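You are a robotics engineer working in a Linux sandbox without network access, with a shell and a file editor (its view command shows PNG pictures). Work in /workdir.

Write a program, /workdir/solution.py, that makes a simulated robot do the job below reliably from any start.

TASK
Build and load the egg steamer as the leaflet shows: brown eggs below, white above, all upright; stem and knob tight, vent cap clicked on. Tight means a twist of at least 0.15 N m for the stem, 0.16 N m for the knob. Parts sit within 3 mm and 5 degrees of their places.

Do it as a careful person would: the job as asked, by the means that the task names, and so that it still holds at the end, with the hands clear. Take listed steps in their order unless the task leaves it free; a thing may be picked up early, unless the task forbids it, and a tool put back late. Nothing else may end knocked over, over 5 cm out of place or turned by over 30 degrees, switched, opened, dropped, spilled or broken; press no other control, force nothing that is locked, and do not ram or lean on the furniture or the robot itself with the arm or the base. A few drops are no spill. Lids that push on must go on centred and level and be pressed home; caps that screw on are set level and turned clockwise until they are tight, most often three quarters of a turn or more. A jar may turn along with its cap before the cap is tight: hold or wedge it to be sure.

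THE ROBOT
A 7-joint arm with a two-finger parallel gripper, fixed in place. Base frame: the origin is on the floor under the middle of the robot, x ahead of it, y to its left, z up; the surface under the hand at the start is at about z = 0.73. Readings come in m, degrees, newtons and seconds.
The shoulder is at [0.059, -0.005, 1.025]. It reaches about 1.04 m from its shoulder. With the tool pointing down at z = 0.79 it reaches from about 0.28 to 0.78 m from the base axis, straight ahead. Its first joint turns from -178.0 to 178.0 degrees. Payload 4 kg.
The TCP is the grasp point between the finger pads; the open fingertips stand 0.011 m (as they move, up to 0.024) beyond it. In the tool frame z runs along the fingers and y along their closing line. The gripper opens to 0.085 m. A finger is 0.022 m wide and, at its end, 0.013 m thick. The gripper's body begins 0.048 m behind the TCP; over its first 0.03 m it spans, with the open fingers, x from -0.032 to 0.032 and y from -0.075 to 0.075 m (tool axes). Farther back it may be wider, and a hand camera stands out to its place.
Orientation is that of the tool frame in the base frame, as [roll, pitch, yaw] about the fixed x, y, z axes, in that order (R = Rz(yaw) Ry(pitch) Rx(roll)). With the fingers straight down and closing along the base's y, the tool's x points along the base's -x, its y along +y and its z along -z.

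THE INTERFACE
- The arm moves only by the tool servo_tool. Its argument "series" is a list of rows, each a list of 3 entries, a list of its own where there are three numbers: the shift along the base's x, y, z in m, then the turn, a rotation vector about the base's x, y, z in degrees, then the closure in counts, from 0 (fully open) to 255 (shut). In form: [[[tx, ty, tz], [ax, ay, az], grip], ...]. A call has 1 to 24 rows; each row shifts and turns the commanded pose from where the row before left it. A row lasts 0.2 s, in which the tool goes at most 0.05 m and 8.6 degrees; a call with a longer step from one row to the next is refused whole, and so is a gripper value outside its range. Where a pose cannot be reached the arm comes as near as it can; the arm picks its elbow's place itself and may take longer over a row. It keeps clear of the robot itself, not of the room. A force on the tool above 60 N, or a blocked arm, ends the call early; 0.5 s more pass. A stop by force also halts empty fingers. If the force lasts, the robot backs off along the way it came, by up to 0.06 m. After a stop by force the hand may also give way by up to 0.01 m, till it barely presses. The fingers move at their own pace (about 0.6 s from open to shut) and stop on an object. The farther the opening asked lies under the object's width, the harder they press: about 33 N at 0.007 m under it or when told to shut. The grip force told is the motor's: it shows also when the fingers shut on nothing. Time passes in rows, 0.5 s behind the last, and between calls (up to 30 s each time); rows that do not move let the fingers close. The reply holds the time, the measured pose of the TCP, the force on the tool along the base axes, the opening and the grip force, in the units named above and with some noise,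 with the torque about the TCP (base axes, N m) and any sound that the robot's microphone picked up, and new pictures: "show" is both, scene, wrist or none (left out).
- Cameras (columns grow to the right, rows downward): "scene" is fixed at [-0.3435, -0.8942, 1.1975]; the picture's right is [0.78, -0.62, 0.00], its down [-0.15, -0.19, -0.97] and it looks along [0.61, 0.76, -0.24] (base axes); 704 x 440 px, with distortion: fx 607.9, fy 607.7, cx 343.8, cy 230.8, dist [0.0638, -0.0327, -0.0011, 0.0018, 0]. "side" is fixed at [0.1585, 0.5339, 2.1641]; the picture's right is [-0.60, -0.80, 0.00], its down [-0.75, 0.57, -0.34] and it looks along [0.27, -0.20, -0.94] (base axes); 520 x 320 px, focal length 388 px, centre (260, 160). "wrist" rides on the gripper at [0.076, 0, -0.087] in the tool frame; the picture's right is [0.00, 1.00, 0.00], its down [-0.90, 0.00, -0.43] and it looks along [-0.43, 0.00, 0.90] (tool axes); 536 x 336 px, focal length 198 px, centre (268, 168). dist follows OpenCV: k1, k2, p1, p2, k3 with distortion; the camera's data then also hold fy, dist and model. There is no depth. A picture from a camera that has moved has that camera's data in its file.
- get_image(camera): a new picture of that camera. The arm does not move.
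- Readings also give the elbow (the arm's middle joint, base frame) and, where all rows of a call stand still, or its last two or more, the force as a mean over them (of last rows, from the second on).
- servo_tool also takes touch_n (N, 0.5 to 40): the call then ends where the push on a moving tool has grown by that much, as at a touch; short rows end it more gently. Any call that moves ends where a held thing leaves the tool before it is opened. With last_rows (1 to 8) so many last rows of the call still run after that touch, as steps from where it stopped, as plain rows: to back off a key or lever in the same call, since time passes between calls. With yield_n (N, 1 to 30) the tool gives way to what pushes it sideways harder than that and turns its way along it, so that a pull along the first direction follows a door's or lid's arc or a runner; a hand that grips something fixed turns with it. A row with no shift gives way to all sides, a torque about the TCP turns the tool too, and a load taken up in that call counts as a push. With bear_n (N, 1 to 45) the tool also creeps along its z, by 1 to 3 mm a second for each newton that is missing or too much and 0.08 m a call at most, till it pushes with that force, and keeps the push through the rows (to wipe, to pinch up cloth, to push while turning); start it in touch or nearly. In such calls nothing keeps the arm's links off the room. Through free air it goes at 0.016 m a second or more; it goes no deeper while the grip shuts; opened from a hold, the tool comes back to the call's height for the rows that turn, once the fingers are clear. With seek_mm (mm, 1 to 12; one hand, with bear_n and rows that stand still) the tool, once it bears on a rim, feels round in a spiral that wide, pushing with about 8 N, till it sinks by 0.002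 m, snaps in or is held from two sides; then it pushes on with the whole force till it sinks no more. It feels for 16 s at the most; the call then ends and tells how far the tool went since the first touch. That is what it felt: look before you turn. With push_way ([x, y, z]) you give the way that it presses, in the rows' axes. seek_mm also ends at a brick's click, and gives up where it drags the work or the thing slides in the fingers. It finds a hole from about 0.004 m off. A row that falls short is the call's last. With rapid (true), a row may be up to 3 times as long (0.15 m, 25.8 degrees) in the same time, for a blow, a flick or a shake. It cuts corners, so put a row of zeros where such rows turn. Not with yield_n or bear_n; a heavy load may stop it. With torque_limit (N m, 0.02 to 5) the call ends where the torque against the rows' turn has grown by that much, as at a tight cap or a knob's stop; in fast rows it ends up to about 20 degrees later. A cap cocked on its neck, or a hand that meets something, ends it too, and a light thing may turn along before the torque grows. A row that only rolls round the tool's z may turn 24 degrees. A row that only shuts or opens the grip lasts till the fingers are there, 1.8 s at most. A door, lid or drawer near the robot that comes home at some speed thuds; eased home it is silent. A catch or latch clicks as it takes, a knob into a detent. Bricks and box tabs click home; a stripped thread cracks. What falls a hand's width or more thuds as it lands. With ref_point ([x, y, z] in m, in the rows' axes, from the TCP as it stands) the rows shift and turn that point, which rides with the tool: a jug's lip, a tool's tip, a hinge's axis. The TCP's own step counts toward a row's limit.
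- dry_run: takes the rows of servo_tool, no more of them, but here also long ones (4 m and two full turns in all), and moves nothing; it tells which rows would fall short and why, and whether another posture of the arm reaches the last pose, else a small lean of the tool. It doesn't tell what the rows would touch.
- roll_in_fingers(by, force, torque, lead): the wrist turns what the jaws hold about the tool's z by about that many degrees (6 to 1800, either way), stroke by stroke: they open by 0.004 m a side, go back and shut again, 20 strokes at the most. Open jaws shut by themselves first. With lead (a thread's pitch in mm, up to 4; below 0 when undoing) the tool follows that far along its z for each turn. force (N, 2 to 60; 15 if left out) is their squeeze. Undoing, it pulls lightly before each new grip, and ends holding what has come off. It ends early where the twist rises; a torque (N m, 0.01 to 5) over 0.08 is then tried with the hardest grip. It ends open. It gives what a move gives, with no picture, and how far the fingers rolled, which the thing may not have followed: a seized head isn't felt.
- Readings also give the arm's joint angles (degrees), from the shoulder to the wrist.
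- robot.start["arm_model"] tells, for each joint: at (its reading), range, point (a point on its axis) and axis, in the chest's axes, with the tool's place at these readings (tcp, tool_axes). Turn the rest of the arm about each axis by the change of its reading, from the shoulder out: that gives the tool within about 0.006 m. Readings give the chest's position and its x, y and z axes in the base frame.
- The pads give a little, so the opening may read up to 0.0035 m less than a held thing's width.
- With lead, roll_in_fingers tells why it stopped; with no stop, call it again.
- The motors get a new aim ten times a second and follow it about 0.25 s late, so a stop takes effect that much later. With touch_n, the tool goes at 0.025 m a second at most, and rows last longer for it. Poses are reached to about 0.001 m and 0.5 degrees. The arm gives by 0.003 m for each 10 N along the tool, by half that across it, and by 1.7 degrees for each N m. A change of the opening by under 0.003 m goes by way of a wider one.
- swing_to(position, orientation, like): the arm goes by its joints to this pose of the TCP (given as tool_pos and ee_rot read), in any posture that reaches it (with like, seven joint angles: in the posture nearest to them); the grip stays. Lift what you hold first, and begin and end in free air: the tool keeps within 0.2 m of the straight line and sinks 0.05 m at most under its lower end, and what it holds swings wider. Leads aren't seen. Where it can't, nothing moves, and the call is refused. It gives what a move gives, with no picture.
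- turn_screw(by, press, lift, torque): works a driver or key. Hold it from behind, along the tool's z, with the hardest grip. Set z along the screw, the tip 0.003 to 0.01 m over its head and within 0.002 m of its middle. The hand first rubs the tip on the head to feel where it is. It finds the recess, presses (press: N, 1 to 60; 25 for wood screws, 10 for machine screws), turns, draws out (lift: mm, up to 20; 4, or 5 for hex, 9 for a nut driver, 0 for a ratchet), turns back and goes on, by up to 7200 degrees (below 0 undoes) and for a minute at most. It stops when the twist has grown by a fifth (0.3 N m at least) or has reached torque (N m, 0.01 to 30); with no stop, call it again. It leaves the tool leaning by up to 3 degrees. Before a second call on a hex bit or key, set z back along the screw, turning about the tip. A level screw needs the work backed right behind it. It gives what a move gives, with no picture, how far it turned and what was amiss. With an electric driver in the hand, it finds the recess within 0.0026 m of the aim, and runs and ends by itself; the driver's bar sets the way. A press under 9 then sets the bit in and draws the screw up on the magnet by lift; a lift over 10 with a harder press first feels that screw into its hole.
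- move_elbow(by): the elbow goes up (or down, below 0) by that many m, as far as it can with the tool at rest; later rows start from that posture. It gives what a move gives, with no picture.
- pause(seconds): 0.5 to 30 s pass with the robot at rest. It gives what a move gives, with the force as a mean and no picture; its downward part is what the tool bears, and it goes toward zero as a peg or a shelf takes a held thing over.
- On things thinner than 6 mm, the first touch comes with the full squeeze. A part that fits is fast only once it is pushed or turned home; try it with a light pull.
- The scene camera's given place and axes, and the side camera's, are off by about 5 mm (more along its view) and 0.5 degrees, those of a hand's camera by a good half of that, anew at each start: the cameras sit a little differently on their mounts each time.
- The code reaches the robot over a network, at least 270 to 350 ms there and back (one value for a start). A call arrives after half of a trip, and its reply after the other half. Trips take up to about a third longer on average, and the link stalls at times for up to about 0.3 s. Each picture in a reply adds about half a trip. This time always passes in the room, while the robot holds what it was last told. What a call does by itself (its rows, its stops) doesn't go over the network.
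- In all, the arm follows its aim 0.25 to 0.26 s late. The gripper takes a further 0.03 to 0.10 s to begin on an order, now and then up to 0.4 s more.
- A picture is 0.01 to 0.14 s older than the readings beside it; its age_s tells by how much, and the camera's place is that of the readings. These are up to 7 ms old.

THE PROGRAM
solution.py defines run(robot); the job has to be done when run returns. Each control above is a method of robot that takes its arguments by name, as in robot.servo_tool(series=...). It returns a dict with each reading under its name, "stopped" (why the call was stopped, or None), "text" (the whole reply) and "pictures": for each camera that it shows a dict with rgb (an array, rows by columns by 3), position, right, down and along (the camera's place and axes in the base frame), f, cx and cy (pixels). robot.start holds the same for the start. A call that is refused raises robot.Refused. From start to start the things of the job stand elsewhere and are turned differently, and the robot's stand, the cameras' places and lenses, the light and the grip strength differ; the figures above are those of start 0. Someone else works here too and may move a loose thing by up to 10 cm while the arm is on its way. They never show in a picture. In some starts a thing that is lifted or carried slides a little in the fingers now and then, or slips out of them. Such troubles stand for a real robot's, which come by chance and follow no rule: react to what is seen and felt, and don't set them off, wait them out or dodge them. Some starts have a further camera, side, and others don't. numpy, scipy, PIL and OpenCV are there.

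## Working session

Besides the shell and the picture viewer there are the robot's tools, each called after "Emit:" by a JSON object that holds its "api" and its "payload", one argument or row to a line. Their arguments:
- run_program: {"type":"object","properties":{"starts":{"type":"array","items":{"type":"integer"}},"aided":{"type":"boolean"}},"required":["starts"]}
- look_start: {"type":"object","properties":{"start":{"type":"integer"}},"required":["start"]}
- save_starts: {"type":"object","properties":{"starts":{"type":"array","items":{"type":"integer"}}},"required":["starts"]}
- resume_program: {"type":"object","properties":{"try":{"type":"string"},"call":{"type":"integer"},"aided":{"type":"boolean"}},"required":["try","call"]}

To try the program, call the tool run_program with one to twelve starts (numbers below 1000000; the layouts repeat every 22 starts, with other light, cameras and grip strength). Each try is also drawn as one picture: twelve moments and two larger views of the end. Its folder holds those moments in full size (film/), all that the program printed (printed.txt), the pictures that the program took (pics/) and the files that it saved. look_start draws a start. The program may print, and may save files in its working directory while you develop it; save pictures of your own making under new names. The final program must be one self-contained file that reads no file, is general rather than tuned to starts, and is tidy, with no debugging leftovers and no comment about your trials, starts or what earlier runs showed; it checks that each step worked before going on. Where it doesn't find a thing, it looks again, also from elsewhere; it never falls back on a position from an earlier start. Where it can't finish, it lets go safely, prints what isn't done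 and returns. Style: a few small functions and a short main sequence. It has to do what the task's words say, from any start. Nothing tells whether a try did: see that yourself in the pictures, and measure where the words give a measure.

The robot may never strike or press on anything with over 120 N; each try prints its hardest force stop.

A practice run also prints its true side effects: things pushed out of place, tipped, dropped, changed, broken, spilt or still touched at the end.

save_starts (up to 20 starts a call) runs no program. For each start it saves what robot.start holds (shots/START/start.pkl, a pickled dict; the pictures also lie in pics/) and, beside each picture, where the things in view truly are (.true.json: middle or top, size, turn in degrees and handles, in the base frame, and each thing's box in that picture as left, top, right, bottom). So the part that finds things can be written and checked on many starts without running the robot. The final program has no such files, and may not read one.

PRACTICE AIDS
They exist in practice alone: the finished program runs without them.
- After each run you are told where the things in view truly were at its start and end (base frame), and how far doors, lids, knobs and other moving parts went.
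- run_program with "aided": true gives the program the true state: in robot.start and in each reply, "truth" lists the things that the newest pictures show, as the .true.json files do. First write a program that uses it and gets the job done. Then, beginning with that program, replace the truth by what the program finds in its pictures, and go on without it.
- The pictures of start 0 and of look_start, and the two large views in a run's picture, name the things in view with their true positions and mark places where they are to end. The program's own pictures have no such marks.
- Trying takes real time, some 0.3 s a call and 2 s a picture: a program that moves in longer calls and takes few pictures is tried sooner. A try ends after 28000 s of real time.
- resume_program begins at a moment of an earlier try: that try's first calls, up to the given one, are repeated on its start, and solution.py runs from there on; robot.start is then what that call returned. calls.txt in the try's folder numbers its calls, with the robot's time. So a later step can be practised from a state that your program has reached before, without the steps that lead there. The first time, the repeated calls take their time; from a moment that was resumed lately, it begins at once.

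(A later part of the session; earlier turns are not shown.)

```bash
cd /workdir && cat build.sh && wc -l src/*.py && cat src/arm.py src/shapes.py
```

```text
#!/bin/bash
# ./build.sh [final]
cd /workdir; cat src/arm.py src/shapes.py src/vision.py src/job.py > solution.py
[ "$1" = final ] || cat src/debug.py >> solution.py
python3 -c "import solution" && wc -l solution.py
  156 src/arm.py
   42 src/collect.py
   62 src/debug.py
  410 src/job.py
  105 src/shapes.py
  193 src/vision.py
  968 total
"""Builds and loads the egg steamer, guided by the hand camera and by touch."""
from copy import copy
from dataclasses import dataclass

import cv2
import numpy as np
from scipy.spatial.transform import Rotation

UP = np.array([0.0, 0.0, 1.0])
SHOULDER = np.array([0.06, 0.0, 1.025])
UPPER_ARM, FOREARM, HAND = 0.42, 0.314, 0.3095
CAMERA = np.array([0.076, 0.0, -0.087])


class Trouble(Exception):
    """A step did not work."""


def wrap(angle, period=360):
    return (angle + period / 2) % period - period / 2


def unit(v):
    return v / np.maximum(np.linalg.norm(v, axis=-1, keepdims=True), 1e-12)


def level(angle):
    a = np.radians(angle)
    return np.stack([np.cos(a), np.sin(a), np.zeros_like(a)], -1)


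def bearing(v):
    return np.degrees(np.arctan2(v[..., 1], v[..., 0]))


def azimuth(p):
    return bearing(p - SHOULDER)


def between(a, b):
    return np.degrees(np.arctan2(np.linalg.norm(np.cross(a, b), axis=-1), (a * b).sum(-1)))


def spin(vector):
    return Rotation.from_rotvec(vector, degrees=True).as_matrix()


def turn_of(axes):
    return Rotation.from_matrix(axes).as_rotvec(degrees=True)


def turn_onto(a, b):
    return unit(np.cross(a, b)) * between(a, b)


def hand_axes(heading, tilt=0.0, toward=None):
    """Fingers down with the camera toward `heading`, then tilted to point toward `toward`."""
    toward = heading if toward is None else toward
    return spin(tilt * level(toward - 90.0)) @ spin(heading * UP) @ np.diag([1.0, -1.0, -1.0])


def joints(pos, axes):
    """The wrist's distance and the joint angles of the plain elbow-up posture."""
    wrist = pos - HAND * axes[:, 2] - SHOULDER
    far = np.linalg.norm(wrist)
    span = np.clip(far, 0.15, UPPER_ARM + FOREARM - 1e-6)
    shoulder = between(wrist, UP) - np.degrees(np.arccos((UPPER_ARM**2 + span**2 - FOREARM**2) / (2 * UPPER_ARM * span)))
    elbow = np.degrees(np.arccos((span**2 - UPPER_ARM**2 - FOREARM**2) / (2 * UPPER_ARM * FOREARM)))
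    hinge = level(bearing(wrist) + 90.0)
    forearm = spin((shoulder + elbow) * hinge) @ UP
    bend = unit(np.cross(forearm, axes[:, 2]))
    roll = np.degrees(np.arctan2(np.cross(hinge, bend) @ forearm, hinge @ bend))
    twist = np.degrees(np.arctan2(bend @ axes[:, 0], -bend @ axes[:, 1]))
    return far, np.array([bearing(wrist), shoulder, 0.0, elbow, roll, between(forearm, axes[:, 2]), twist])


def strain(pos, axes):
    """0 for an easy pose, 1 or more for one at the limits of the arm."""
    far, q = joints(pos, axes)
    over = [(far - 0.68) / 0.045, (0.33 - far) / 0.07, (40 - q[5]) / 25, (q[5] - 95) / 18,
            (abs(q[4]) - 40) / 50, (abs(q[6]) - 110) / 55]
    return float((np.maximum(over, 0) ** 2).sum())


def route(start, end):
    """Poses that ease from one pose to another round the robot, never through the wrist's stop."""
    ends = []
    for pos, axes in (start, end):
        own = spin(-azimuth(pos) * UP) @ axes
        lean = turn_onto(-UP, own[:, 2])
        ends.append([np.hypot(*(pos - SHOULDER)[:2]), azimuth(pos), pos[2], bearing(spin(-lean) @ own[:, 0]), *lean])
    a, b = np.array(ends)
    length = np.linalg.norm((b - a)[:3] * [1, np.radians(max(a[0], b[0])), 1])
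    turn = abs(b[1] - a[1] + b[3] - a[3]) + np.linalg.norm((b - a)[4:]) + abs(b[1] - a[1]) * 0.6
    count = int(max(length / 0.03, turn / 5.3)) + 1
    share = np.linspace(0, 1, count + 1)[1:, None]
    return [(c[0] * level(c[1]) + [*SHOULDER[:2], c[2]], spin(c[1] * UP) @ spin(c[4:]) @ hand_axes(c[3]))
            for c in a + (b - a) * share**2 * (3 - 2 * share)]


class Arm:
    def __init__(self, robot):
        self.robot, self.grip = robot, 0
        self.read(robot.start)

    def read(self, reply):
        self.reply, self.width = reply, reply["width"]
        self.pos = np.array(reply["tool_pos"])
        self.axes = Rotation.from_euler("xyz", reply["ee_rot"], degrees=True).as_matrix()
        return reply["stopped"]

    def follow(self, poses, **options):
        """Runs through the poses; returns why the arm stopped early, if it did."""
        steps = [[(p - q).tolist(), turn_of(a @ b.T).tolist(), self.grip]
                 for (p, a), (q, b) in zip(poses, [(self.pos, self.axes)] + poses)]
        for first in range(0, len(steps), 24):
            stopped = self.read(self.robot.servo_tool(series=steps[first:first + 24], **options))
            if stopped:
                return stopped

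    def go(self, pos, axes=None, within=0.006):
        axes = self.axes if axes is None else axes
        for _ in range(3):
            stopped = self.follow(route((self.pos, self.axes), (pos, axes)))
            if stopped:
                raise Trouble(f"the arm was stopped: {stopped}")
            if np.linalg.norm(self.pos - pos) < within and np.linalg.norm(turn_of(self.axes @ axes.T)) < 2:
                return
        raise Trouble("the arm did not reach a pose")

    def swing(self, pos, axes):
        self.read(self.robot.swing_to(position=pos.tolist(), like=joints(pos, axes)[1].tolist(),
                                      orientation=Rotation.from_matrix(axes).as_euler("xyz", degrees=True).tolist()))

    def fingers(self, width):
        self.grip = int(np.clip((0.0853 - width) / 0.000334, 0, 255))
        self.follow([(self.pos, self.axes)])

    def settle(self, target, point=np.zeros(3)):
        """Brings a point that rides with the tool closely onto the target."""
        for gain in (1.0, 0.8, 0.7, 0.6, 0.6, 0.6, 0.6):
            miss = target - self.pos - self.axes @ point
            if np.linalg.norm(miss * [1, 1, 0.4]) < 0.0004:
                return
            if self.follow(route((self.pos, self.axes), (self.pos + gain * miss, self.axes))):
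                raise Trouble(f"the arm was stopped: {self.reply['stopped']}")

    def feel(self, pos, touch, step=0.004):
        """Goes straight toward `pos`; tells whether a touch ended that."""
        count = int(np.linalg.norm(pos - self.pos) / step) + 1
        return bool(self.follow([(p, self.axes) for p in np.linspace(self.pos, pos, count + 1)[1:]], touch_n=touch))

    def force(self):
        """The mean upward force on the tool at rest."""
        self.follow([(self.pos, self.axes)] * 8)
        return self.reply["mean force"][2]


# ---------------------------------------------------------------- the parts and the hand

def lathe(*profile, at=(0, 0, 0)):
    """Points on a round body, from the (radius, height) pairs of its profile."""
    ring = level(np.arange(0, 360, 7.5))
    return np.vstack([radius * ring + height * UP + at for radius, height in profile])


def box(xs, ys, zs):
    return np.array([[x, y, z] for x in xs for y in ys for z in zs])


@dataclass(eq=False)
class Kind:
    """A kind of part. Heights are over its foot; an egg's are over its widest ring."""
    name: str
    colour: str
    count: int
    patch: tuple        # radius and height over the table of the patch of that colour
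    bodies: list        # the convex pieces whose outline is seen
    bulk: list          # what the hand must keep clear of: radius, bottom, top, rounding
    grip: tuple = ()    # width, height of the grasp, lowest height of the fingertips
    holes: list = ()
    period: int = 0     # the turn after which it looks the same, if it isn't round


HOLES = [0.054 * level(angle) + 0.003 * UP for angle in (45.0, 135.0, 225.0, 315.0)]
EGG = lathe(*[(np.cos(a) * (0.0214 - 0.0018 * np.sin(a)), 0.0023 + 0.028 * np.sin(a))
              for a in np.radians(np.linspace(-90, 90, 25))])
HANDLES = [box((side * 0.098, side * 0.1215), (-0.0244, 0.0244), (0.021, 0.026)) for side in (1, -1)]
PAN = Kind("pan", "steel", 1, (0.1, 0.03), [lathe((0.08, 0), (0.0999, 0.0342))] + HANDLES,
           [(0.1, 0, 0.035, 0)], period=180)
RACK = Kind("rack", "yellow", 2, (0.084, 0.003), [lathe((0.084, 0.003))], [(0.013, 0, 0.022, 0)],
            (0.026, 0.015, 0.005), [lathe((0.0184, 0), at=hole) for hole in HOLES], 90)
STEM = Kind("stem", "black", 1, (0.011, 0.022), [lathe((0.0105, 0.001), (0.0105, 0.045))],
            [(0.011, 0, 0.045, 0), (0.004, 0, 0.078, 0)], (0.022, 0.031, 0.008))
KNOB = Kind("knob", "red", 1, (0.014, 0.011), [lathe((0.0137, 0.001), (0.0137, 0.0195))],
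            [(0.014, 0, 0.021, 0)], (0.028, 0.013, 0.004))
CAP = Kind("vent cap", "green", 1, (0.015, 0.008), [lathe((0.0151, 0.001), (0.0151, 0.0135))],
           [(0.015, 0, 0.015, 0)], (0.03, 0.01, 0.003))
DOME = Kind("dome", "black", 1, (0.015, 0.142), [lathe((0.0156, 0.13), (0.0156, 0.152))],
            [(0.093, -0.1, 0.13, 0.04), (0.016, 0, 0.16, 0)], (0.0314, 0.144, 0.134))
BROWN, WHITE = EGGS = [Kind(f"{colour} egg", colour, 4, (0.0215, 0.028), [EGG], [(0.022, -0.026, 0.031, 0.021)],
                            (0.0426, 0, -0.0105)) for colour in ("brown", "white")]
KINDS = (RACK, PAN, DOME, STEM, KNOB, CAP, BROWN, WHITE)


@dataclass(eq=False)
class Thing:
    kind: Kind
    pos: np.ndarray
    axes: np.ndarray
    built: bool = False

    def place(self, points):
        return self.pos + points @ self.axes.T

    def tilt(self):
        return between(self.axes[:, 2], UP)

    def gap(self, points):
        """How far the points are from this thing."""
        own = (points - self.pos) @ self.axes
        out, height = np.hypot(own[..., 0], own[..., 1]), own[..., 2]
        gaps = [np.hypot(np.maximum(out - radius + rounding, 0),
                         np.maximum(abs(height - (top + bottom) / 2) - (top - bottom) / 2 + rounding, 0)) - rounding
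                for radius, bottom, top, rounding in self.kind.bulk]
        if self.kind is PAN:
            gaps.append(np.linalg.norm(np.maximum(abs(own) - [0.122, 0.025, 0.028], 0), axis=-1))
        return np.min(gaps, 0)


def fingertip(width):
    """How far the fingertips stand beyond the TCP at this opening."""
    return np.sqrt(0.057**2 - (width / 2 - 0.0052) ** 2) - 0.0325


def finger_pieces(width):
    """The fingers and the palm as convex pieces in the tool's frame."""
    tip, half = fingertip(width), width / 2
    pieces = [box((-0.032, 0.032), (-0.045, 0.045), (-0.057, -0.078))]
    for side in (1, -1):
        pad = box((-0.011, 0.011), (side * half, side * (half + 0.013)), (tip, tip - 0.038))
        knuckle = box((-0.014, 0.014), (side * half, side * (half + 0.03)), (tip - 0.047,))
        root = box((-0.02, 0.02), (side * 0.01, side * (0.06 + width / 5.5)), (-0.06,))
        pieces += [pad, np.vstack([pad[1::2], knuckle, root])]
    return pieces


def hand_points(width):
    """Points all over the gripper, its camera and the wrist, in the tool's frame."""
    pieces = finger_pieces(width) + [box((0.03, 0.095), (-0.045, 0.045), (-0.078, -0.115)),
                                     box((-0.04, 0.04), (-0.04, 0.04), (-0.09, -0.2))]
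    points = np.vstack([(a + (b - a) * part) for piece in pieces for a in piece for b in piece for part in (0.25, 0.5)])
    return points[np.unique((points / 0.008).round(), axis=0, return_index=True)[1]]


def grasp_point(thing, axes):
    """Where the TCP goes so that the pads hold the thing and their tips stay over what it stands on."""
    width, height, floor = thing.kind.grip
    slant = np.radians(min(max(between(axes[:, 2], -UP), between(axes[:, 2], -thing.axes[:, 2])), 40))
    depth = min(0.015, (height - floor - 0.011 * np.sin(slant)) / np.cos(slant))
    return thing.place(height * UP) - axes[:, 2] * (fingertip(width) - depth)
```

```bash
cd /workdir && cat src/vision.py
```

```text
# ---------------------------------------------------------------- seeing

SEEN = 0.5  # the least share of its outline that must fit for a thing to count as seen


class Camera:
    """What is learnt about the hand camera and the table during the job."""

    def __init__(self):
        self.shift, self.turn = np.zeros(3), np.zeros(3)
        self.table, self.table_colour = 0.73, np.ones(3, np.float32)


class View:
    """One picture of the hand camera."""

    def __init__(self, picture, camera, hidden=()):
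        self.camera, self.rgb = camera, picture["rgb"].astype(np.float32)
        self.pos = np.array(picture["position"])
        self.axes = Rotation.from_matrix(np.array([picture[k] for k in ("right", "down", "along")]).T).as_matrix()
        self.focal, self.centre = picture["f"], np.array([picture["cx"], picture["cy"]]) - 0.5
        self.clear = self.cover(hidden)
        self.sort_colours()

    def project(self, points):
        own = ((points - self.pos) @ self.axes - self.camera.shift) @ spin(self.camera.turn)
        return self.centre + self.focal * own[..., :2] / np.maximum(own[..., 2:], 0.005)

    def cover(self, pieces):
        """1 where the picture is clear of these convex pieces, else 0."""
        clear = np.ones(self.rgb.shape[:2], np.uint8)
        for points in pieces:
            cv2.fillConvexPoly(clear, cv2.convexHull(self.project(points).round().astype(np.int32)), 0)
        return cv2.erode(clear, np.ones((7, 7), np.uint8)).astype(np.float32)

    def past(self, thing):
        """This view without what the thing hides."""
        view = copy(self)
        view.clear = self.clear * self.cover([thing.place(piece) for piece in thing.kind.bodies])
        return view

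    def shows(self, thing):
        return sample(self.clear, self.project(thing.place(thing.kind.bodies[0]))).mean() > 0.4

    def sort_colours(self):
        red, green, blue = cv2.split((cv2.GaussianBlur(self.rgb, (0, 0), 0.7) + 4) / (self.camera.table_colour + 4))
        warm, cold = np.log(red / green), np.log(blue / green)
        table = (abs(warm + 0.01) < 0.06) & (abs(cold + 0.02) < 0.08) & (green > 0.36)
        light = green / (np.median(green[table]) if table.sum() > 3000 else 1.0)
        grey = (np.hypot(warm - 0.11, cold - 0.07) < 0.11) & (warm + 0.5 * cold > 0.075) | (self.rgb.min(2) > 225)
        colours = dict(
            flat=table | (cold < -0.65) | (cold > 0.25) & (warm < -0.15) & (warm > -0.6),
            steel=grey, white=grey & (light > 0.9), black=(light < 0.33) & (cold < 0.3) | grey & (light < 0.6),
            yellow=(cold < -0.65) & (warm > 0.1), brown=(warm > 0.25) & (warm < 0.8) & (cold < -0.1) & (cold > -0.65),
            red=(warm > 0.35) & (cold > -0.13), green=(warm < -0.15) & (cold < -0.1))
        self.colours = {name: mask.astype(np.uint8) for name, mask in colours.items()}


def sample(image, pixels):
    """The image's values at an array of pixel places; 0 outside it."""
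    grid = pixels.astype(np.float32).reshape(len(pixels), -1, 2)
    values = cv2.remap(image.astype(np.float32, copy=False), grid, None, cv2.INTER_LINEAR)
    return values.reshape(pixels.shape[:-1] + image.shape[2:])


def share(views, colour, points):
    """For each point: the share of the views in which it has this colour, and how many views show it."""
    seen = hits = 0.0
    for view in views:
        pixels = view.project(points)
        clear = sample(view.clear, pixels)
        seen, hits = seen + clear, hits + clear * sample(view.colours[colour], pixels)
    return hits / np.maximum(seen, 1e-3), seen


def outline(view, thing):
    """Points of the thing's own frame along its outline in this view, with the outward normals in the picture."""
    points, normals = [], []
    for piece, sign in [(p, 1) for p in thing.kind.bodies] + [(p, -1) for p in thing.kind.holes]:
        pixels = view.project(thing.place(piece))
        hull = cv2.convexHull(pixels.astype(np.float32), returnPoints=False)[:, 0]
        hull = np.append(hull, hull[0])
        sides = np.diff(pixels[hull], axis=0)
        ends = np.append(0, np.cumsum(np.linalg.norm(sides, axis=1)))
        marks = np.linspace(0, ends[-1], int(np.clip(ends[-1] / 2, 16, 150)), endpoint=False)
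        points.append(np.stack([np.interp(marks, ends, piece[hull, k]) for k in range(3)], 1))
        normals.append(sign * unit(sides[np.searchsorted(ends, marks, "right") - 1, ::-1] * [1, -1]))
    return np.vstack(points), np.vstack(normals)


def find_edges(view, thing, reach):
    """Looks across the thing's outline for the edge of its colour, up to `reach` pixels either way."""
    points, normals = outline(view, thing)
    pixels = view.project(thing.place(points))
    steps = np.arange(-reach - 2.5, reach + 2.6, 0.5)
    lines = pixels[:, None] + normals[:, None] * steps[:, None]
    shown = sample(view.clear, lines)[:, 3:-3].min(1) > 0.99
    rgb = sample(view.rgb, lines)
    own = sample(view.colours[thing.kind.colour], lines)
    if thing.kind is PAN:
        own = np.maximum(own, sample(view.colours["black"], lines))
    jump = np.linalg.norm(rgb[:, 6:-2] - rgb[:, 2:-6], axis=2)
    inside, outside = np.maximum(own[:, :-8], own[:, 2:-6]), own[:, 8:]
    peaks = (jump[:, 1:-1] > jump[:, :-2]) & (jump[:, 1:-1] >= jump[:, 2:])
    score = peaks * (np.sqrt(jump) * (0.2 + inside) * (1.05 - outside))[:, 1:-1]
    rows, best = np.arange(len(score)), score.argmax(1)
    a, b, c = (jump[rows, best + k] for k in range(3))
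    offset = steps[best + 5] + 0.25 * (a - c) / np.minimum(a - 2 * b + c, -1e-6)
    found = shown & (score[rows, best] > 1.5) & (b > 12)
    return points[found], normals[found], (pixels + normals * offset[:, None])[found], shown.sum()


def fit(thing, views, loose, reaches=(5, 3, 2, 1.5), camera=None, frame=np.eye(3)):
    """Moves the thing onto its edges in the views; returns the share of its visible outline that lies on one.

    `loose` tells how far it may be off: along the frame's x, y, z in m and about them in degrees.
    With `camera`, the camera's mount is fitted too.
    """
    spread = np.append(loose, [0.003] * 3 + [0.4] * 3 if camera else [])
    pos, axes, state = thing.pos, thing.axes, np.zeros(len(spread))
    mount = camera and (camera.shift, camera.turn)

    def misses(state):
        change = state * spread
        thing.pos, thing.axes = pos + frame @ change[:3], spin(frame @ change[3:6]) @ axes
        if camera:
            camera.shift, camera.turn = mount[0] + change[6:9], mount[1] + change[9:]
        return np.concatenate([((view.project(thing.place(points)) - pixels) * normals).sum(1)
                               for view, (points, normals, pixels, _) in zip(views, edges)])

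    for reach in reaches:
        edges = [find_edges(view, thing, reach) for view in views]
        slopes = np.stack([misses(state + step) - misses(state - step) for step in 0.01 * np.eye(len(state))], 1) / 0.02
        for _ in range(4):
            miss = misses(state)
            weighted = slopes.T / (1 + (miss / (0.25 * reach)) ** 2) / 0.8**2
            state = state - np.linalg.solve(weighted @ slopes + np.eye(len(state)), weighted @ miss + state)
        miss = misses(state)
    return np.exp(-(miss / 0.7) ** 2).sum() / max(sum(edge[3] for edge in edges), 20)


def blobs(kind, views, middle, extent):
    """Places within `extent` of `middle` where the views agree on a patch of the kind's colour and size."""
    cell, (radius, height) = 0.004, kind.patch
    steps = np.arange(-extent, extent, cell)
    grid = np.stack(np.meshgrid(middle[0] + steps, middle[1] + steps, views[0].camera.table + height), -1)[:, :, 0]
    part, seen = share(views, kind.colour, grid)
    part, seen = part.astype(np.float32), (seen > 0.9).astype(np.float32)
    size = int((radius + 0.024) / cell)
    apart = np.hypot(*np.mgrid[-size:size + 1, -size:size + 1]) * cell

    def mean(area):
        area = area.astype(np.float32)
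        return cv2.filter2D(part * seen, -1, area) / np.maximum(cv2.filter2D(seen, -1, area), 0.5 * area.sum())

    score = mean(apart < max(0.7 * radius, radius - 0.005)) - mean(abs(apart - radius - 0.016) < 0.006)
    peaks = (score > 0.25) & (score >= cv2.dilate(score, (apart < radius + 0.01).astype(np.uint8)))
    return grid[peaks][np.argsort(-score[peaks])][:40 if kind.colour == "black" else kind.count + 6]


def looseness(kind, shift=0.01, turn=10):
    """How far a thing that stands on something may be off: along x, y, z and about them."""
    if kind in EGGS:
        return [shift, shift, 0.004, turn, turn, turn]
    return [shift, shift, 0.001, 0, 0, turn if kind.period else 0]


def examine(kind, views, spot):
    """How well a thing of this kind explains the patch at `spot`, and that thing."""
    foot = spot if kind in EGGS else spot - kind.patch[1] * UP
    guesses = [Thing(kind, foot, spin(turn * UP)) for turn in np.arange(0.0, kind.period or 1, 15)]
    views = sorted((view for view in views if view.shows(guesses[0])), key=lambda v: np.linalg.norm(v.pos - spot))[:5]
    if len(views) < 2 or np.hypot(*spot[:2]) > 1.05:
        return 0.0, None
    fits = [fit(guess, views, looseness(kind)) for guess in guesses]
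    if kind in EGGS and (fits[0] < 0.75 or guesses[0].tilt() > 12):
        guesses += [Thing(kind, spot - 0.006 * UP, spin(90 * level(a))) for a in np.arange(0.0, 360.0, 60.0)]
        fits += [fit(guess, views, looseness(kind, turn=20)) for guess in guesses[1:]]
    return max(fits), guesses[np.argmax(fits)]


def search(kind, views, known, middle=(0.2, 0.0), extent=0.9):
    """Things of this kind that the views show besides the known ones, the surest first."""
    found = []
    trials = [examine(kind, views, spot) for spot in blobs(kind, views, middle, extent)]
    for quality, thing in sorted(trials, key=lambda trial: -trial[0]):
        if quality > (SEEN - 0.1 if kind is PAN else SEEN):
            centre = thing.place(kind.bodies[0].mean(0))
            if all(other.gap(centre) > 0.002 for other in known + found):
                found.append(thing)
    return found
```

```bash
cd /workdir && cat src/job.py src/debug.py
```

```text
# ---------------------------------------------------------------- moving things

CEILING = 0.185   # over the table: nothing that stands on it reaches this high
LIFT = 0.06       # the upright part of every approach
SPARE = 0.016     # how much wider than a thing the fingers open


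def limit(cost):
    """Leaves small costs as they are and makes those over 1 prohibitive."""
    return cost + 100 * max(cost - 1, 0)


class Cell:
    """The arm, what it holds and what is known of the table."""

    def __init__(self, robot):
        self.arm, self.camera = Arm(robot), Camera()
        self.things, self.overview, self.ceiling = [], [], CEILING
        self.held = self.in_hand = self.source = None

    def loose(self, kind):
        return [thing for thing in self.things if thing.kind is kind and not thing.built]

    def others(self, thing):
        return [other for other in self.things if other is not thing and other is not self.held]

    def carried(self):
        """The held thing where the hand now has it."""
        if self.arm.reply["finger_force"] < 3:
            raise Trouble(f"the {self.held.kind.name} has left the fingers")
        self.held.pos, self.held.axes = self.arm.pos + self.arm.axes @ self.in_hand.pos, self.arm.axes @ self.in_hand.axes
        return self.held

    def picture(self):
        arm = self.arm
        picture = arm.robot.get_image(camera="wrist")["pictures"]["wrist"]
        return View(picture, self.camera, [arm.pos + piece @ arm.axes.T for piece in finger_pieces(arm.width)])

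    # ---- free travel

    def cruise(self):
        """The height of the TCP at which hand and load clear everything."""
        hang = self.held.kind.grip[1] + 0.04 if self.held else 0.025
        return self.camera.table + self.ceiling + hang

    def raised(self, pos, axes):
        """The place at cruising height behind the tool."""
        return pos + axes[:, 2] * min((self.cruise() - pos[2]) / axes[2, 2], 0)

    def travel(self, pos, axes):
        """Up, across and down along the tool's axis to a pose in free air."""
        arm = self.arm
        stops = [(arm.pos, arm.axes), (self.raised(arm.pos, arm.axes), arm.axes), (self.raised(pos, axes), axes), (pos, axes)]
        poses = [pose for start, end in zip(stops, stops[1:3]) for pose in route(start, end)]
        if arm.follow(poses):
            raise Trouble(f"the arm was stopped: {arm.reply['stopped']}")
        if abs(arm.reply["joint angles"][2]) > 40 or np.linalg.norm(arm.pos - stops[2][0]) > 0.03:
            arm.swing(*stops[2])
        arm.go(pos, axes)

    def look(self, target, heading=0.0, side=0.0, height=None):
        """A picture with the target to one side, the camera turned by `heading` from outward."""
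        height, poses = self.cruise() if height is None else height, []
        for tilt in range(0, 45, 10):
            axes = hand_axes(azimuth(target) + heading, tilt, azimuth(target))
            ray, pos = axes @ [-0.1, side, 1.0], target - axes @ CAMERA
            poses.append((pos + ray * (height - pos[2]) / ray[2], axes, tilt / 200))
        pos, axes, _ = min(poses, key=lambda pose: strain(*pose[:2]) + pose[2])
        self.travel(pos, axes)
        return self.picture().past(self.carried()) if self.held else self.picture()

    # ---- finding things

    def sweep(self, angles, radius, height, tilt):
        views = []
        for angle in angles:
            self.travel(radius * level(angle) + [*SHOULDER[:2], self.camera.table + height], hand_axes(angle, tilt))
            views.append(self.picture())
        return views

    def stock_up(self, views):
        """Adds the things that are still missing; tells whether all are known now."""
        for kind in KINDS:
            missing = kind.count - sum(thing.kind is kind for thing in self.things)
            if missing:
                self.things += search(kind, views, self.things)[:missing]
        return len(self.things) == sum(kind.count for kind in KINDS)

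    def hunt(self):
        """Looks over the work area, from one place after another, until every thing is known."""
        angles = [azimuth(thing.pos) for thing in self.things]
        angles, self.overview = np.linspace(min(angles) - 5, max(angles) + 5, 5), []
        for radius, height, tilt in ((0.5, 0.35, 25), (0.42, 0.26, 8), (0.64, 0.33, 25)):
            angles = angles[::-1]
            self.overview += self.sweep(angles, radius, height, tilt)
            if self.stock_up(self.overview):
                return
        missing = [kind.name for kind in KINDS if sum(thing.kind is kind for thing in self.things) < kind.count]
        raise Trouble("not found: " + ", ".join(missing))

    def survey(self):
        """Finds the table's colour and height, the camera's true mount and all the parts."""
        arm, camera, views = self.arm, self.camera, []
        arm.go(np.append(arm.pos[:2], max(arm.pos[2], 1.06)))
        for angle in np.arange(75.0, -76.0, -30.0):
            arm.swing(0.45 * level(angle) + [*SHOULDER[:2], 1.15], hand_axes(angle, 27))
            views.append(self.picture())
        racks = search(RACK, views, [])
        if not racks:
            raise Trouble("no rack in sight")
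        rack = min(racks[:2], key=lambda thing: np.hypot(*thing.pos[:2]))
        views += [self.look(rack.pos, *place) for place in ((-90, -0.4), (-90, 0.4), (0, 0), (90, -0.4), (90, 0.4))]
        if fit(rack, views, [0.01, 0.01, 0.01, 0, 0, 5], (8, 5, 3, 2, 1.5, 1.5), camera) < SEEN:
            raise Trouble("the camera could not be checked against a rack")
        around = [sample(view.rgb, view.project(rack.place(lathe((0.1, 0))))) for view in views[-5:]]
        camera.table, camera.table_colour = rack.pos[2], np.median(np.vstack(around), 0)
        for view in views:
            view.sort_colours()
        self.things = []
        self.stock_up(views)
        self.hunt()
        self.overview += views

    def update(self, thing, views, least=SEEN):
        """Fits the thing where it was or else finds it nearby; tells whether it was seen."""
        trial = copy(thing)
        if fit(trial, views, looseness(thing.kind)) < least:
            nearby = search(thing.kind, views, self.others(thing), thing.pos, 0.15)
            if not nearby:
                return False
            trial = nearby[0]
        thing.pos, thing.axes = trial.pos, trial.axes
        return True

    def locate(self, thing):
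        """Finds the thing anew from close by; returns the views."""
        sides = (0.9, -0.9) if self.held and self.held.kind in (RACK, DOME) else (0.4, -0.4)
        middle, views = thing.place(thing.kind.bodies[0].mean(0)), []
        height = max(self.cruise(), middle[2] + 0.12)
        for heading in (0, 70, -70):
            views += [self.look(middle, heading, side, height) for side in sides]
            if self.update(thing, views, SEEN - 0.1 if thing.kind is PAN else SEEN):
                return views
        raise Lost(thing)

    # ---- picking and placing

    def awkward(self, pos, axes, points, obstacles):
        """The cost of a low pose: the arm's strain on the way there and how near the hand comes to things."""
        hand = pos + points @ axes.T
        gap = min([thing.gap(hand).min() for thing in obstacles] + [1.0])
        reach = max(strain(p, axes) for p in (pos, pos + LIFT * UP, self.raised(pos + LIFT * UP, axes)))
        return limit(reach) + limit(max(0.016 - gap, 0) ** 2 / 0.012**2)

    def near(self, thing, pos):
        return [other for other in self.others(thing) if other.gap(pos) < 0.2 and (other.kind is not PAN or other.gap(pos) > 0.03
                or np.linalg.norm((pos - other.pos)[:2]) > 0.1)]

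    def plan_grasp(self, thing, views):
        """The way of the hand that suits the arm, the neighbours and whatever else is seen to stand there."""
        points, axis = hand_points(thing.kind.grip[0] + SPARE), thing.axes[:, 2]
        obstacles, plans = self.near(thing, thing.pos), []
        for heading in bearing(axis) + np.arange(0.0, 360.0, 10.0):
            for tilt in range(-40, 41, 10):
                axes = hand_axes(heading, tilt)
                pos = grasp_point(thing, axes)
                cost = (tilt / 60) ** 2 + (between(axes[:, 2], -axis) / 60) ** 2 + 10 * (axes[:, 1] @ axis) ** 2
                plans.append((cost + self.awkward(pos, axes, points, obstacles), pos, axes))
        plans = sorted(plans, key=lambda plan: plan[0])[:80]

        def clutter(pos, axes):
            low = pos + points @ axes.T
            flat, seen = share(self.overview + views, "flat", low[np.argsort(low[:, 2])[:200]])
            return 0.0 if thing.built else 5 * np.mean((seen > 0.9) & (flat * seen < 0.9))

        cost, _, axes = min(((cost + clutter(pos, axes), pos, axes) for cost, pos, axes in plans), key=lambda plan: plan[0])
        if cost > 40:
            raise Trouble(f"there is no room to take the {thing.kind.name}")
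        return axes

    def pick(self, thing, views):
        arm, kind = self.arm, thing.kind
        axes = self.plan_grasp(thing, views)
        arm.fingers(kind.grip[0] + SPARE)
        self.travel(grasp_point(thing, axes) + LIFT * UP, axes)
        view, before = self.picture(), thing.pos
        fit(thing, views + [view], looseness(kind, 0.003, 5))
        if fit(thing, [view], [0.003, 0.003, 0, 0, 0, 0]) < SEEN - 0.1 or np.linalg.norm(thing.pos - before) > 0.005:
            raise Trouble(f"the {kind.name} is not where it was")
        pos = grasp_point(thing, arm.axes)
        if arm.feel(pos + 0.003 * UP, 5):
            raise Trouble(f"the hand met something at the {kind.name}")
        arm.settle(pos)
        arm.fingers(kind.grip[0] - (0.0042 if kind in EGGS else 0.008))
        if arm.reply["finger_force"] < 5 or abs(arm.width - kind.grip[0]) > 0.004:
            raise Trouble(f"the fingers did not get the {kind.name}")
        self.held, self.source = thing, (arm.pos, arm.axes)
        self.in_hand = Thing(kind, (thing.pos - arm.pos) @ arm.axes, arm.axes.T @ thing.axes)
        self.centre_in_hand()
        arm.go(arm.pos + LIFT * UP)
        self.carried()

    def centre_in_hand(self):
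        self.in_hand.pos = self.in_hand.pos - self.in_hand.place(self.held.kind.grip[1] * UP) * [0, 1, 0]

    def check_hold(self, view):
        """Measures how the thing now sits between the fingers."""
        thing, arm = self.carried(), self.arm
        trial = copy(thing)
        quality = fit(trial, [view], [0.002, 0.0005, 0.002, 1, 3, 1], (12, 8, 5, 3, 2, 1.5), frame=arm.axes)
        if quality > SEEN:
            self.in_hand = Thing(thing.kind, (trial.pos - arm.pos) @ arm.axes, arm.axes.T @ trial.axes)
        return quality

    def upright(self, yaw, part=1.0):
        """Axes of the hand that stand the held thing upright, or a part of the way, and turn it to `yaw`."""
        thing = self.carried()
        lean = spin(part * turn_onto(thing.axes[:, 2], UP))
        return spin((yaw - bearing((lean @ thing.axes)[:, 0])) * UP) @ lean @ self.arm.axes

    def plan_place(self, seats, yaws, parts=(1.0,)):
        """The seat and the way of the hand that are best for setting the held thing down."""
        thing, plans = self.carried(), []
        points = hand_points(thing.kind.grip[0] + SPARE)
        for seat in seats:
            obstacles = self.near(thing, seat)
            for part in parts:
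                for yaw in yaws:
                    axes = self.upright(yaw, part)
                    tilt, left = between(axes[:, 2], -UP), (1 - part) * thing.tilt()
                    cost = (left > 0) + left / 20 + max(tilt - 43, 0)
                    plans.append((cost + self.awkward(seat - axes @ self.in_hand.pos, axes, points, obstacles), seat, axes, part))
        cost, *plan = min(plans, key=lambda plan: plan[0])
        if cost > 40:
            raise Trouble(f"there is no room to set the {thing.kind.name} down")
        return plan

    def release(self):
        arm = self.arm
        arm.fingers(self.carried().kind.grip[0] + SPARE)
        self.held = None

    def withdraw(self):
        self.arm.go(self.arm.pos + LIFT * UP, within=0.02)


class Lost(Trouble):
    def __init__(self, thing):
        super().__init__(f"the {thing.kind.name} is not to be seen")
        self.thing = thing


# ---------------------------------------------------------------- the steps of the leaflet

def fetch(cell, kind):
    """Takes a loose thing of this kind into the hand, unless one is there already."""
    if not cell.held:
        if not cell.loose(kind):
            cell.hunt()
        thing = min(cell.loose(kind), key=lambda thing: np.hypot(*thing.pos[:2]) - (thing.tilt() > 45))
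        cell.pick(thing, cell.locate(thing))
    return cell.held


def set_on(cell, kind, base, top, seat):
    """Lowers a thing over the post of `base`, whose top is at the height `top`, down to the height `seat`."""
    arm, thing = cell.arm, fetch(cell, kind)
    views = cell.locate(base)
    yaws = bearing(base.axes[:, 0]) + np.arange(0.0, 360.0, kind.period or 15)
    _, axes, _ = cell.plan_place([base.place(seat * UP)], yaws)
    cell.travel(base.place((top + 0.025) * UP) - axes @ cell.in_hand.pos, axes)
    view = cell.picture()
    cell.check_hold(view)
    fit(base, views + [view.past(cell.carried())], looseness(base.kind, 0.002, 1))
    yaw = bearing(cell.carried().axes[:, 0])
    axes = cell.upright(yaw + wrap(bearing(base.axes[:, 0]) - yaw, kind.period) if kind.period else yaw)
    arm.go(base.place((top + 0.006) * UP) - axes @ cell.in_hand.pos, axes)
    arm.settle(base.place((top + 0.003) * UP), cell.in_hand.pos)
    for _ in range(2):
        above = cell.carried().pos[2] - base.pos[2] - seat
        arm.feel(arm.pos - (above + 0.004) * UP, 4, 0.002)
        if cell.carried().pos[2] - base.pos[2] - seat < 0.003:
            cell.release()
            thing.built = True
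            return thing
        arm.follow([(arm.pos, arm.axes)] * 2, bear_n=8, seek_mm=4, push_way=[0, 0, -1])
    raise Trouble(f"the {kind.name} did not go down on its post")


def tighten(cell, thing, base):
    """Turns a part that sits on its thread until it is tight."""
    arm, start = cell.arm, cell.arm.axes
    axes = spin(turn_onto(start[:, 2], -UP)) @ start
    thing.pos, thing.axes = np.append(base.pos[:2], thing.pos[2]), np.eye(3)
    arm.go(grasp_point(thing, axes), axes)
    arm.settle(grasp_point(thing, axes))
    for _ in range(4):
        if arm.read(arm.robot.roll_in_fingers(by=720, force=15, torque=0.24, lead=1)):
            break
    arm.fingers(thing.kind.grip[0] + SPARE)
    cell.withdraw()


def seat_egg(cell, rack, holes):
    """Sets the held egg into one of the holes, as upright as the hand can; returns that hole."""
    arm, egg = cell.arm, cell.carried()
    seats = [rack.place(hole + 0.0138 * UP) for hole in holes]
    seat, axes, part = cell.plan_place(seats, np.arange(0.0, 360.0, 15.0), (1.0, 0.8, 0.6, 0.4) if egg.tilt() > 15 else (1.0,))
    hole = next(hole for hole, other in zip(holes, seats) if other is seat)
    cell.travel(seat + LIFT * UP - axes @ cell.in_hand.pos, axes)
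    view, before = cell.picture(), rack.pos
    cell.check_hold(view)
    if fit(rack, [view.past(cell.carried())], [0.003, 0.003, 0, 0, 0, 2]) < 0.3 or np.linalg.norm(rack.pos - before) > 0.004:
        raise Trouble("the steamer is not where it was")
    if part == 1.0:
        axes = cell.upright(bearing(cell.carried().axes[:, 0]))
    lean = axes @ cell.in_hand.axes[:, 2]
    seat = rack.place(hole + 0.0138 * UP) + 0.0046 * lean[2] * lean * [1, 1, 0]
    arm.go(seat + 0.02 * UP - axes @ cell.in_hand.pos, axes)
    arm.feel(seat + 0.005 * UP - arm.axes @ cell.in_hand.pos, 3, 0.002)
    arm.settle(seat + 0.003 * UP, cell.in_hand.pos)
    arm.feel(arm.pos - 0.006 * UP, 2, 0.0006)
    cell.release()
    egg.built = True
    cell.withdraw()
    return hole


def inspect(cell, rack, eggs):
    """Measures the eggs in the rack from all round; returns the views."""
    views = [cell.look(rack.pos, heading, side) for heading in (-60, 60) for side in (0.5, -0.5)]
    fit(rack, views, looseness(RACK, 0.003, 2))
    for egg in eggs:
        fit(egg, views, looseness(egg.kind, 0.003))
    return views


def load_eggs(cell, kind, rack):
    free, eggs = list(HOLES), []
    while free:
        eggs.append(attempt(cell, lambda: fetch(cell, kind)))
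        hole = attempt(cell, lambda: seat_egg(cell, rack, free))
        free = [other for other in free if other is not hole]
    inspect(cell, rack, eggs)


def press_cap(cell, cap):
    arm = cell.arm
    cell.withdraw()
    arm.fingers(0.0)
    axes = spin(turn_onto(arm.axes[:, 2], -UP)) @ arm.axes
    top = cap.place((0.015 + fingertip(0.0)) * UP)
    arm.go(top + 0.008 * UP, axes)
    arm.feel(top - 0.006 * UP, 3, 0.001)
    arm.follow([(arm.pos, arm.axes)] * 6, bear_n=22)
    cell.withdraw()


def recover(cell, trouble):
    """Gets the hand clear and the knowledge straight after a step has failed."""
    arm = cell.arm
    if cell.held and arm.reply["finger_force"] < 3:
        cell.held = None
    if not cell.held:
        arm.fingers(min(arm.width + 0.008, 0.085))
    if arm.pos[2] < cell.cruise() - 0.02:
        cell.withdraw()
    if isinstance(trouble, Lost) and not trouble.thing.built:
        cell.things.remove(trouble.thing)


def attempt(cell, step, tries=4):
    for left in range(tries - 1, -1, -1):
        try:
            return step()
        except Trouble as trouble:
            print(f"{trouble}; {'trying again' if left else 'giving up'}")
            if not left:
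                raise
            recover(cell, trouble)


def build(cell):
    attempt(cell, cell.survey, 2)
    pan = cell.loose(PAN)[0]
    pan.built = True
    lower = attempt(cell, lambda: set_on(cell, RACK, pan, 0.054, 0.02))
    cell.withdraw()
    tighten(cell, attempt(cell, lambda: set_on(cell, STEM, pan, 0.054, 0.046)), pan)
    inspect(cell, lower, [])
    load_eggs(cell, BROWN, lower)
    upper = attempt(cell, lambda: set_on(cell, RACK, pan, 0.12, 0.086))
    cell.withdraw()
    tighten(cell, attempt(cell, lambda: set_on(cell, KNOB, pan, 0.12, 0.112)), pan)
    inspect(cell, upper, [])
    load_eggs(cell, WHITE, upper)
    dome = attempt(cell, lambda: set_on(cell, DOME, pan, 0.135, 0.022))
    cell.ceiling += 0.025
    cell.withdraw()
    press_cap(cell, attempt(cell, lambda: set_on(cell, CAP, dome, 0.16, 0.1535)))


def run(robot):
    cell = Cell(robot)
    try:
        build(cell)
    except (Trouble, robot.Refused) as trouble:
        print("Not done:", trouble)


# ======== development only
import pickle, traceback, time, functools
np.set_printoptions(precision=4, suppress=True, linewidth=220)
_LOG, _OUT, _CELL, _TAG = [], [], [], ['']
def _p(*a):
    c = _CELL[0]; _OUT.append('%6.1f ' % c.arm.reply['t'] + ' '.join(str(x) for x in a))
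def _true(thing):
    names = {'rack': 'egg rack', 'pan': 'steamer pan', 'dome': 'steamer dome', 'brown egg': 'large egg', 'white egg': 'large egg'}
    T = [t for t in (_LOG[-1]['truth'] or []) if t['name'] == names.get(thing.kind.name, thing.kind.name)] if _LOG else []
    if not T: return ''
    t = min(T, key=lambda t: np.linalg.norm(np.array(t['centre']) - thing.pos))
    return 'TRUE %s yaw %s tilt %s' % (t['centre'], t['yaw'], t['tilt'])
def _d(t): return '%s %s tilt %.1f@%.0f yaw %.1f' % (t.kind.name, t.pos.round(4), t.tilt(), bearing(t.axes[:, 2]), bearing(t.axes[:, 0]))
class _Robot:
    def __init__(s, r): s.r, s.start, s.Refused, s.n = r, r.start, r.Refused, 0
    def __getattr__(s, name):
        def call(**kw):
            out = getattr(s.r, name)(**kw); s.n += 1; c = _CELL[0]
            if name == 'get_image':
                p = out['pictures']['wrist']
                _LOG.append(dict(tag=_TAG[0], pictures={'wrist': {**p, 'rgb': cv2.imencode('.png', p['rgb'])[1]}}, truth=out.get('truth'), pose={k: v for k, v in c.arm.reply.items() if k not in ('pictures', 'truth')},
                                 things=[(t.kind.name, t.pos, t.axes, t.built, t is c.held) for t in c.things], in_hand=c.held and (c.held.kind.name, c.in_hand.pos, c.in_hand.axes), camera=dict(vars(c.camera))))
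                _p('   pic', len(_LOG) - 1, _TAG[0])
            else:
                ex = [l for l in out['text'].split('\n') if l and l.split(':')[0] not in ('t', 'tool_pos', 'ee_rot', 'contact_force', 'moment', 'width', 'finger_force', 'joint angles', 'elbow', 'chest position', 'chest axes', "joints allow a turn about the tool's z of")]
                _p('     #%d' % s.n, name, len(kw.get('series', [])), {k: v for k, v in kw.items() if k not in ('series', 'position', 'orientation', 'like')} or '', out['tool_pos'], 'F', out['contact_force'], 'Mz', out['moment'][2], 'w', out['width'], out['finger_force'], 'q', np.round(out['joint angles']).astype(int).tolist(), ex or '')
            return out
        return call
def _wrap(owner, name, after=None):
    f = getattr(owner, name) if isinstance(owner, type) else owner[name]
    @functools.wraps(f)
    def g(*a, **k):
        old = _TAG[0]
        if after is None: _TAG[0] = name; _p('>', name, *[x.kind.name if isinstance(x, Thing) else x.name for x in a if isinstance(x, (Thing, Kind))])
        try: r = f(*a, **k)
        finally: _TAG[0] = old
        if after: after(r, *a, **k)
        return r
    setattr(owner, name, g) if isinstance(owner, type) else owner.__setitem__(name, g)
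for _n in ('survey', 'hunt', 'locate', 'pick'): _wrap(Cell, _n)
for _n in ('set_on', 'tighten', 'seat_egg', 'inspect', 'press_cap', 'recover'): _wrap(globals(), _n)
import sys
def _fit(q, thing, views, *a, **k):
    who = sys._getframe(2).f_code.co_name
    if who not in ('examine', '<listcomp>'): _p('  fit', who, len(views), 'q %.2f' % q, _d(thing), _true(thing))
_wrap(globals(), 'fit', _fit)
_wrap(Cell, 'carried', lambda r, c: sys._getframe(2).f_code.co_name == 'check_hold' and _p('  held', _d(r)))
_wrap(Cell, 'plan_grasp', lambda r, c, t, v: _p('  grasp heading %.0f tilt %.0f' % (wrap(bearing(r[:, 0]) - azimuth(t.pos)), between(r[:, 2], -UP))))
_wrap(Cell, 'plan_place', lambda r, c, *a: _p('  place heading %.0f tilt %.0f' % (wrap(bearing(r[1][:, 0]) - azimuth(r[0])), between(r[1][:, 2], -UP)), r[2]))
_init = Cell.__init__
def _cell(s, robot): _CELL[:] = [s]; _init(s, robot)
Cell.__init__ = _cell
_print = print
def print(*a): _p('!!', *a); _print('%.0f' % _CELL[0].arm.reply['t'], *a)
_run = run
def run(robot):
    t0 = time.time()
    try: _run(_Robot(robot))
    except Exception: _p(traceback.format_exc()); _print(traceback.format_exc()[-700:])
    open('trace.txt', 'w').write('\n'.join(_OUT)); pickle.dump(_LOG, open('log.pkl', 'wb')); _print('wall %.0f' % (time.time() - t0))
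```

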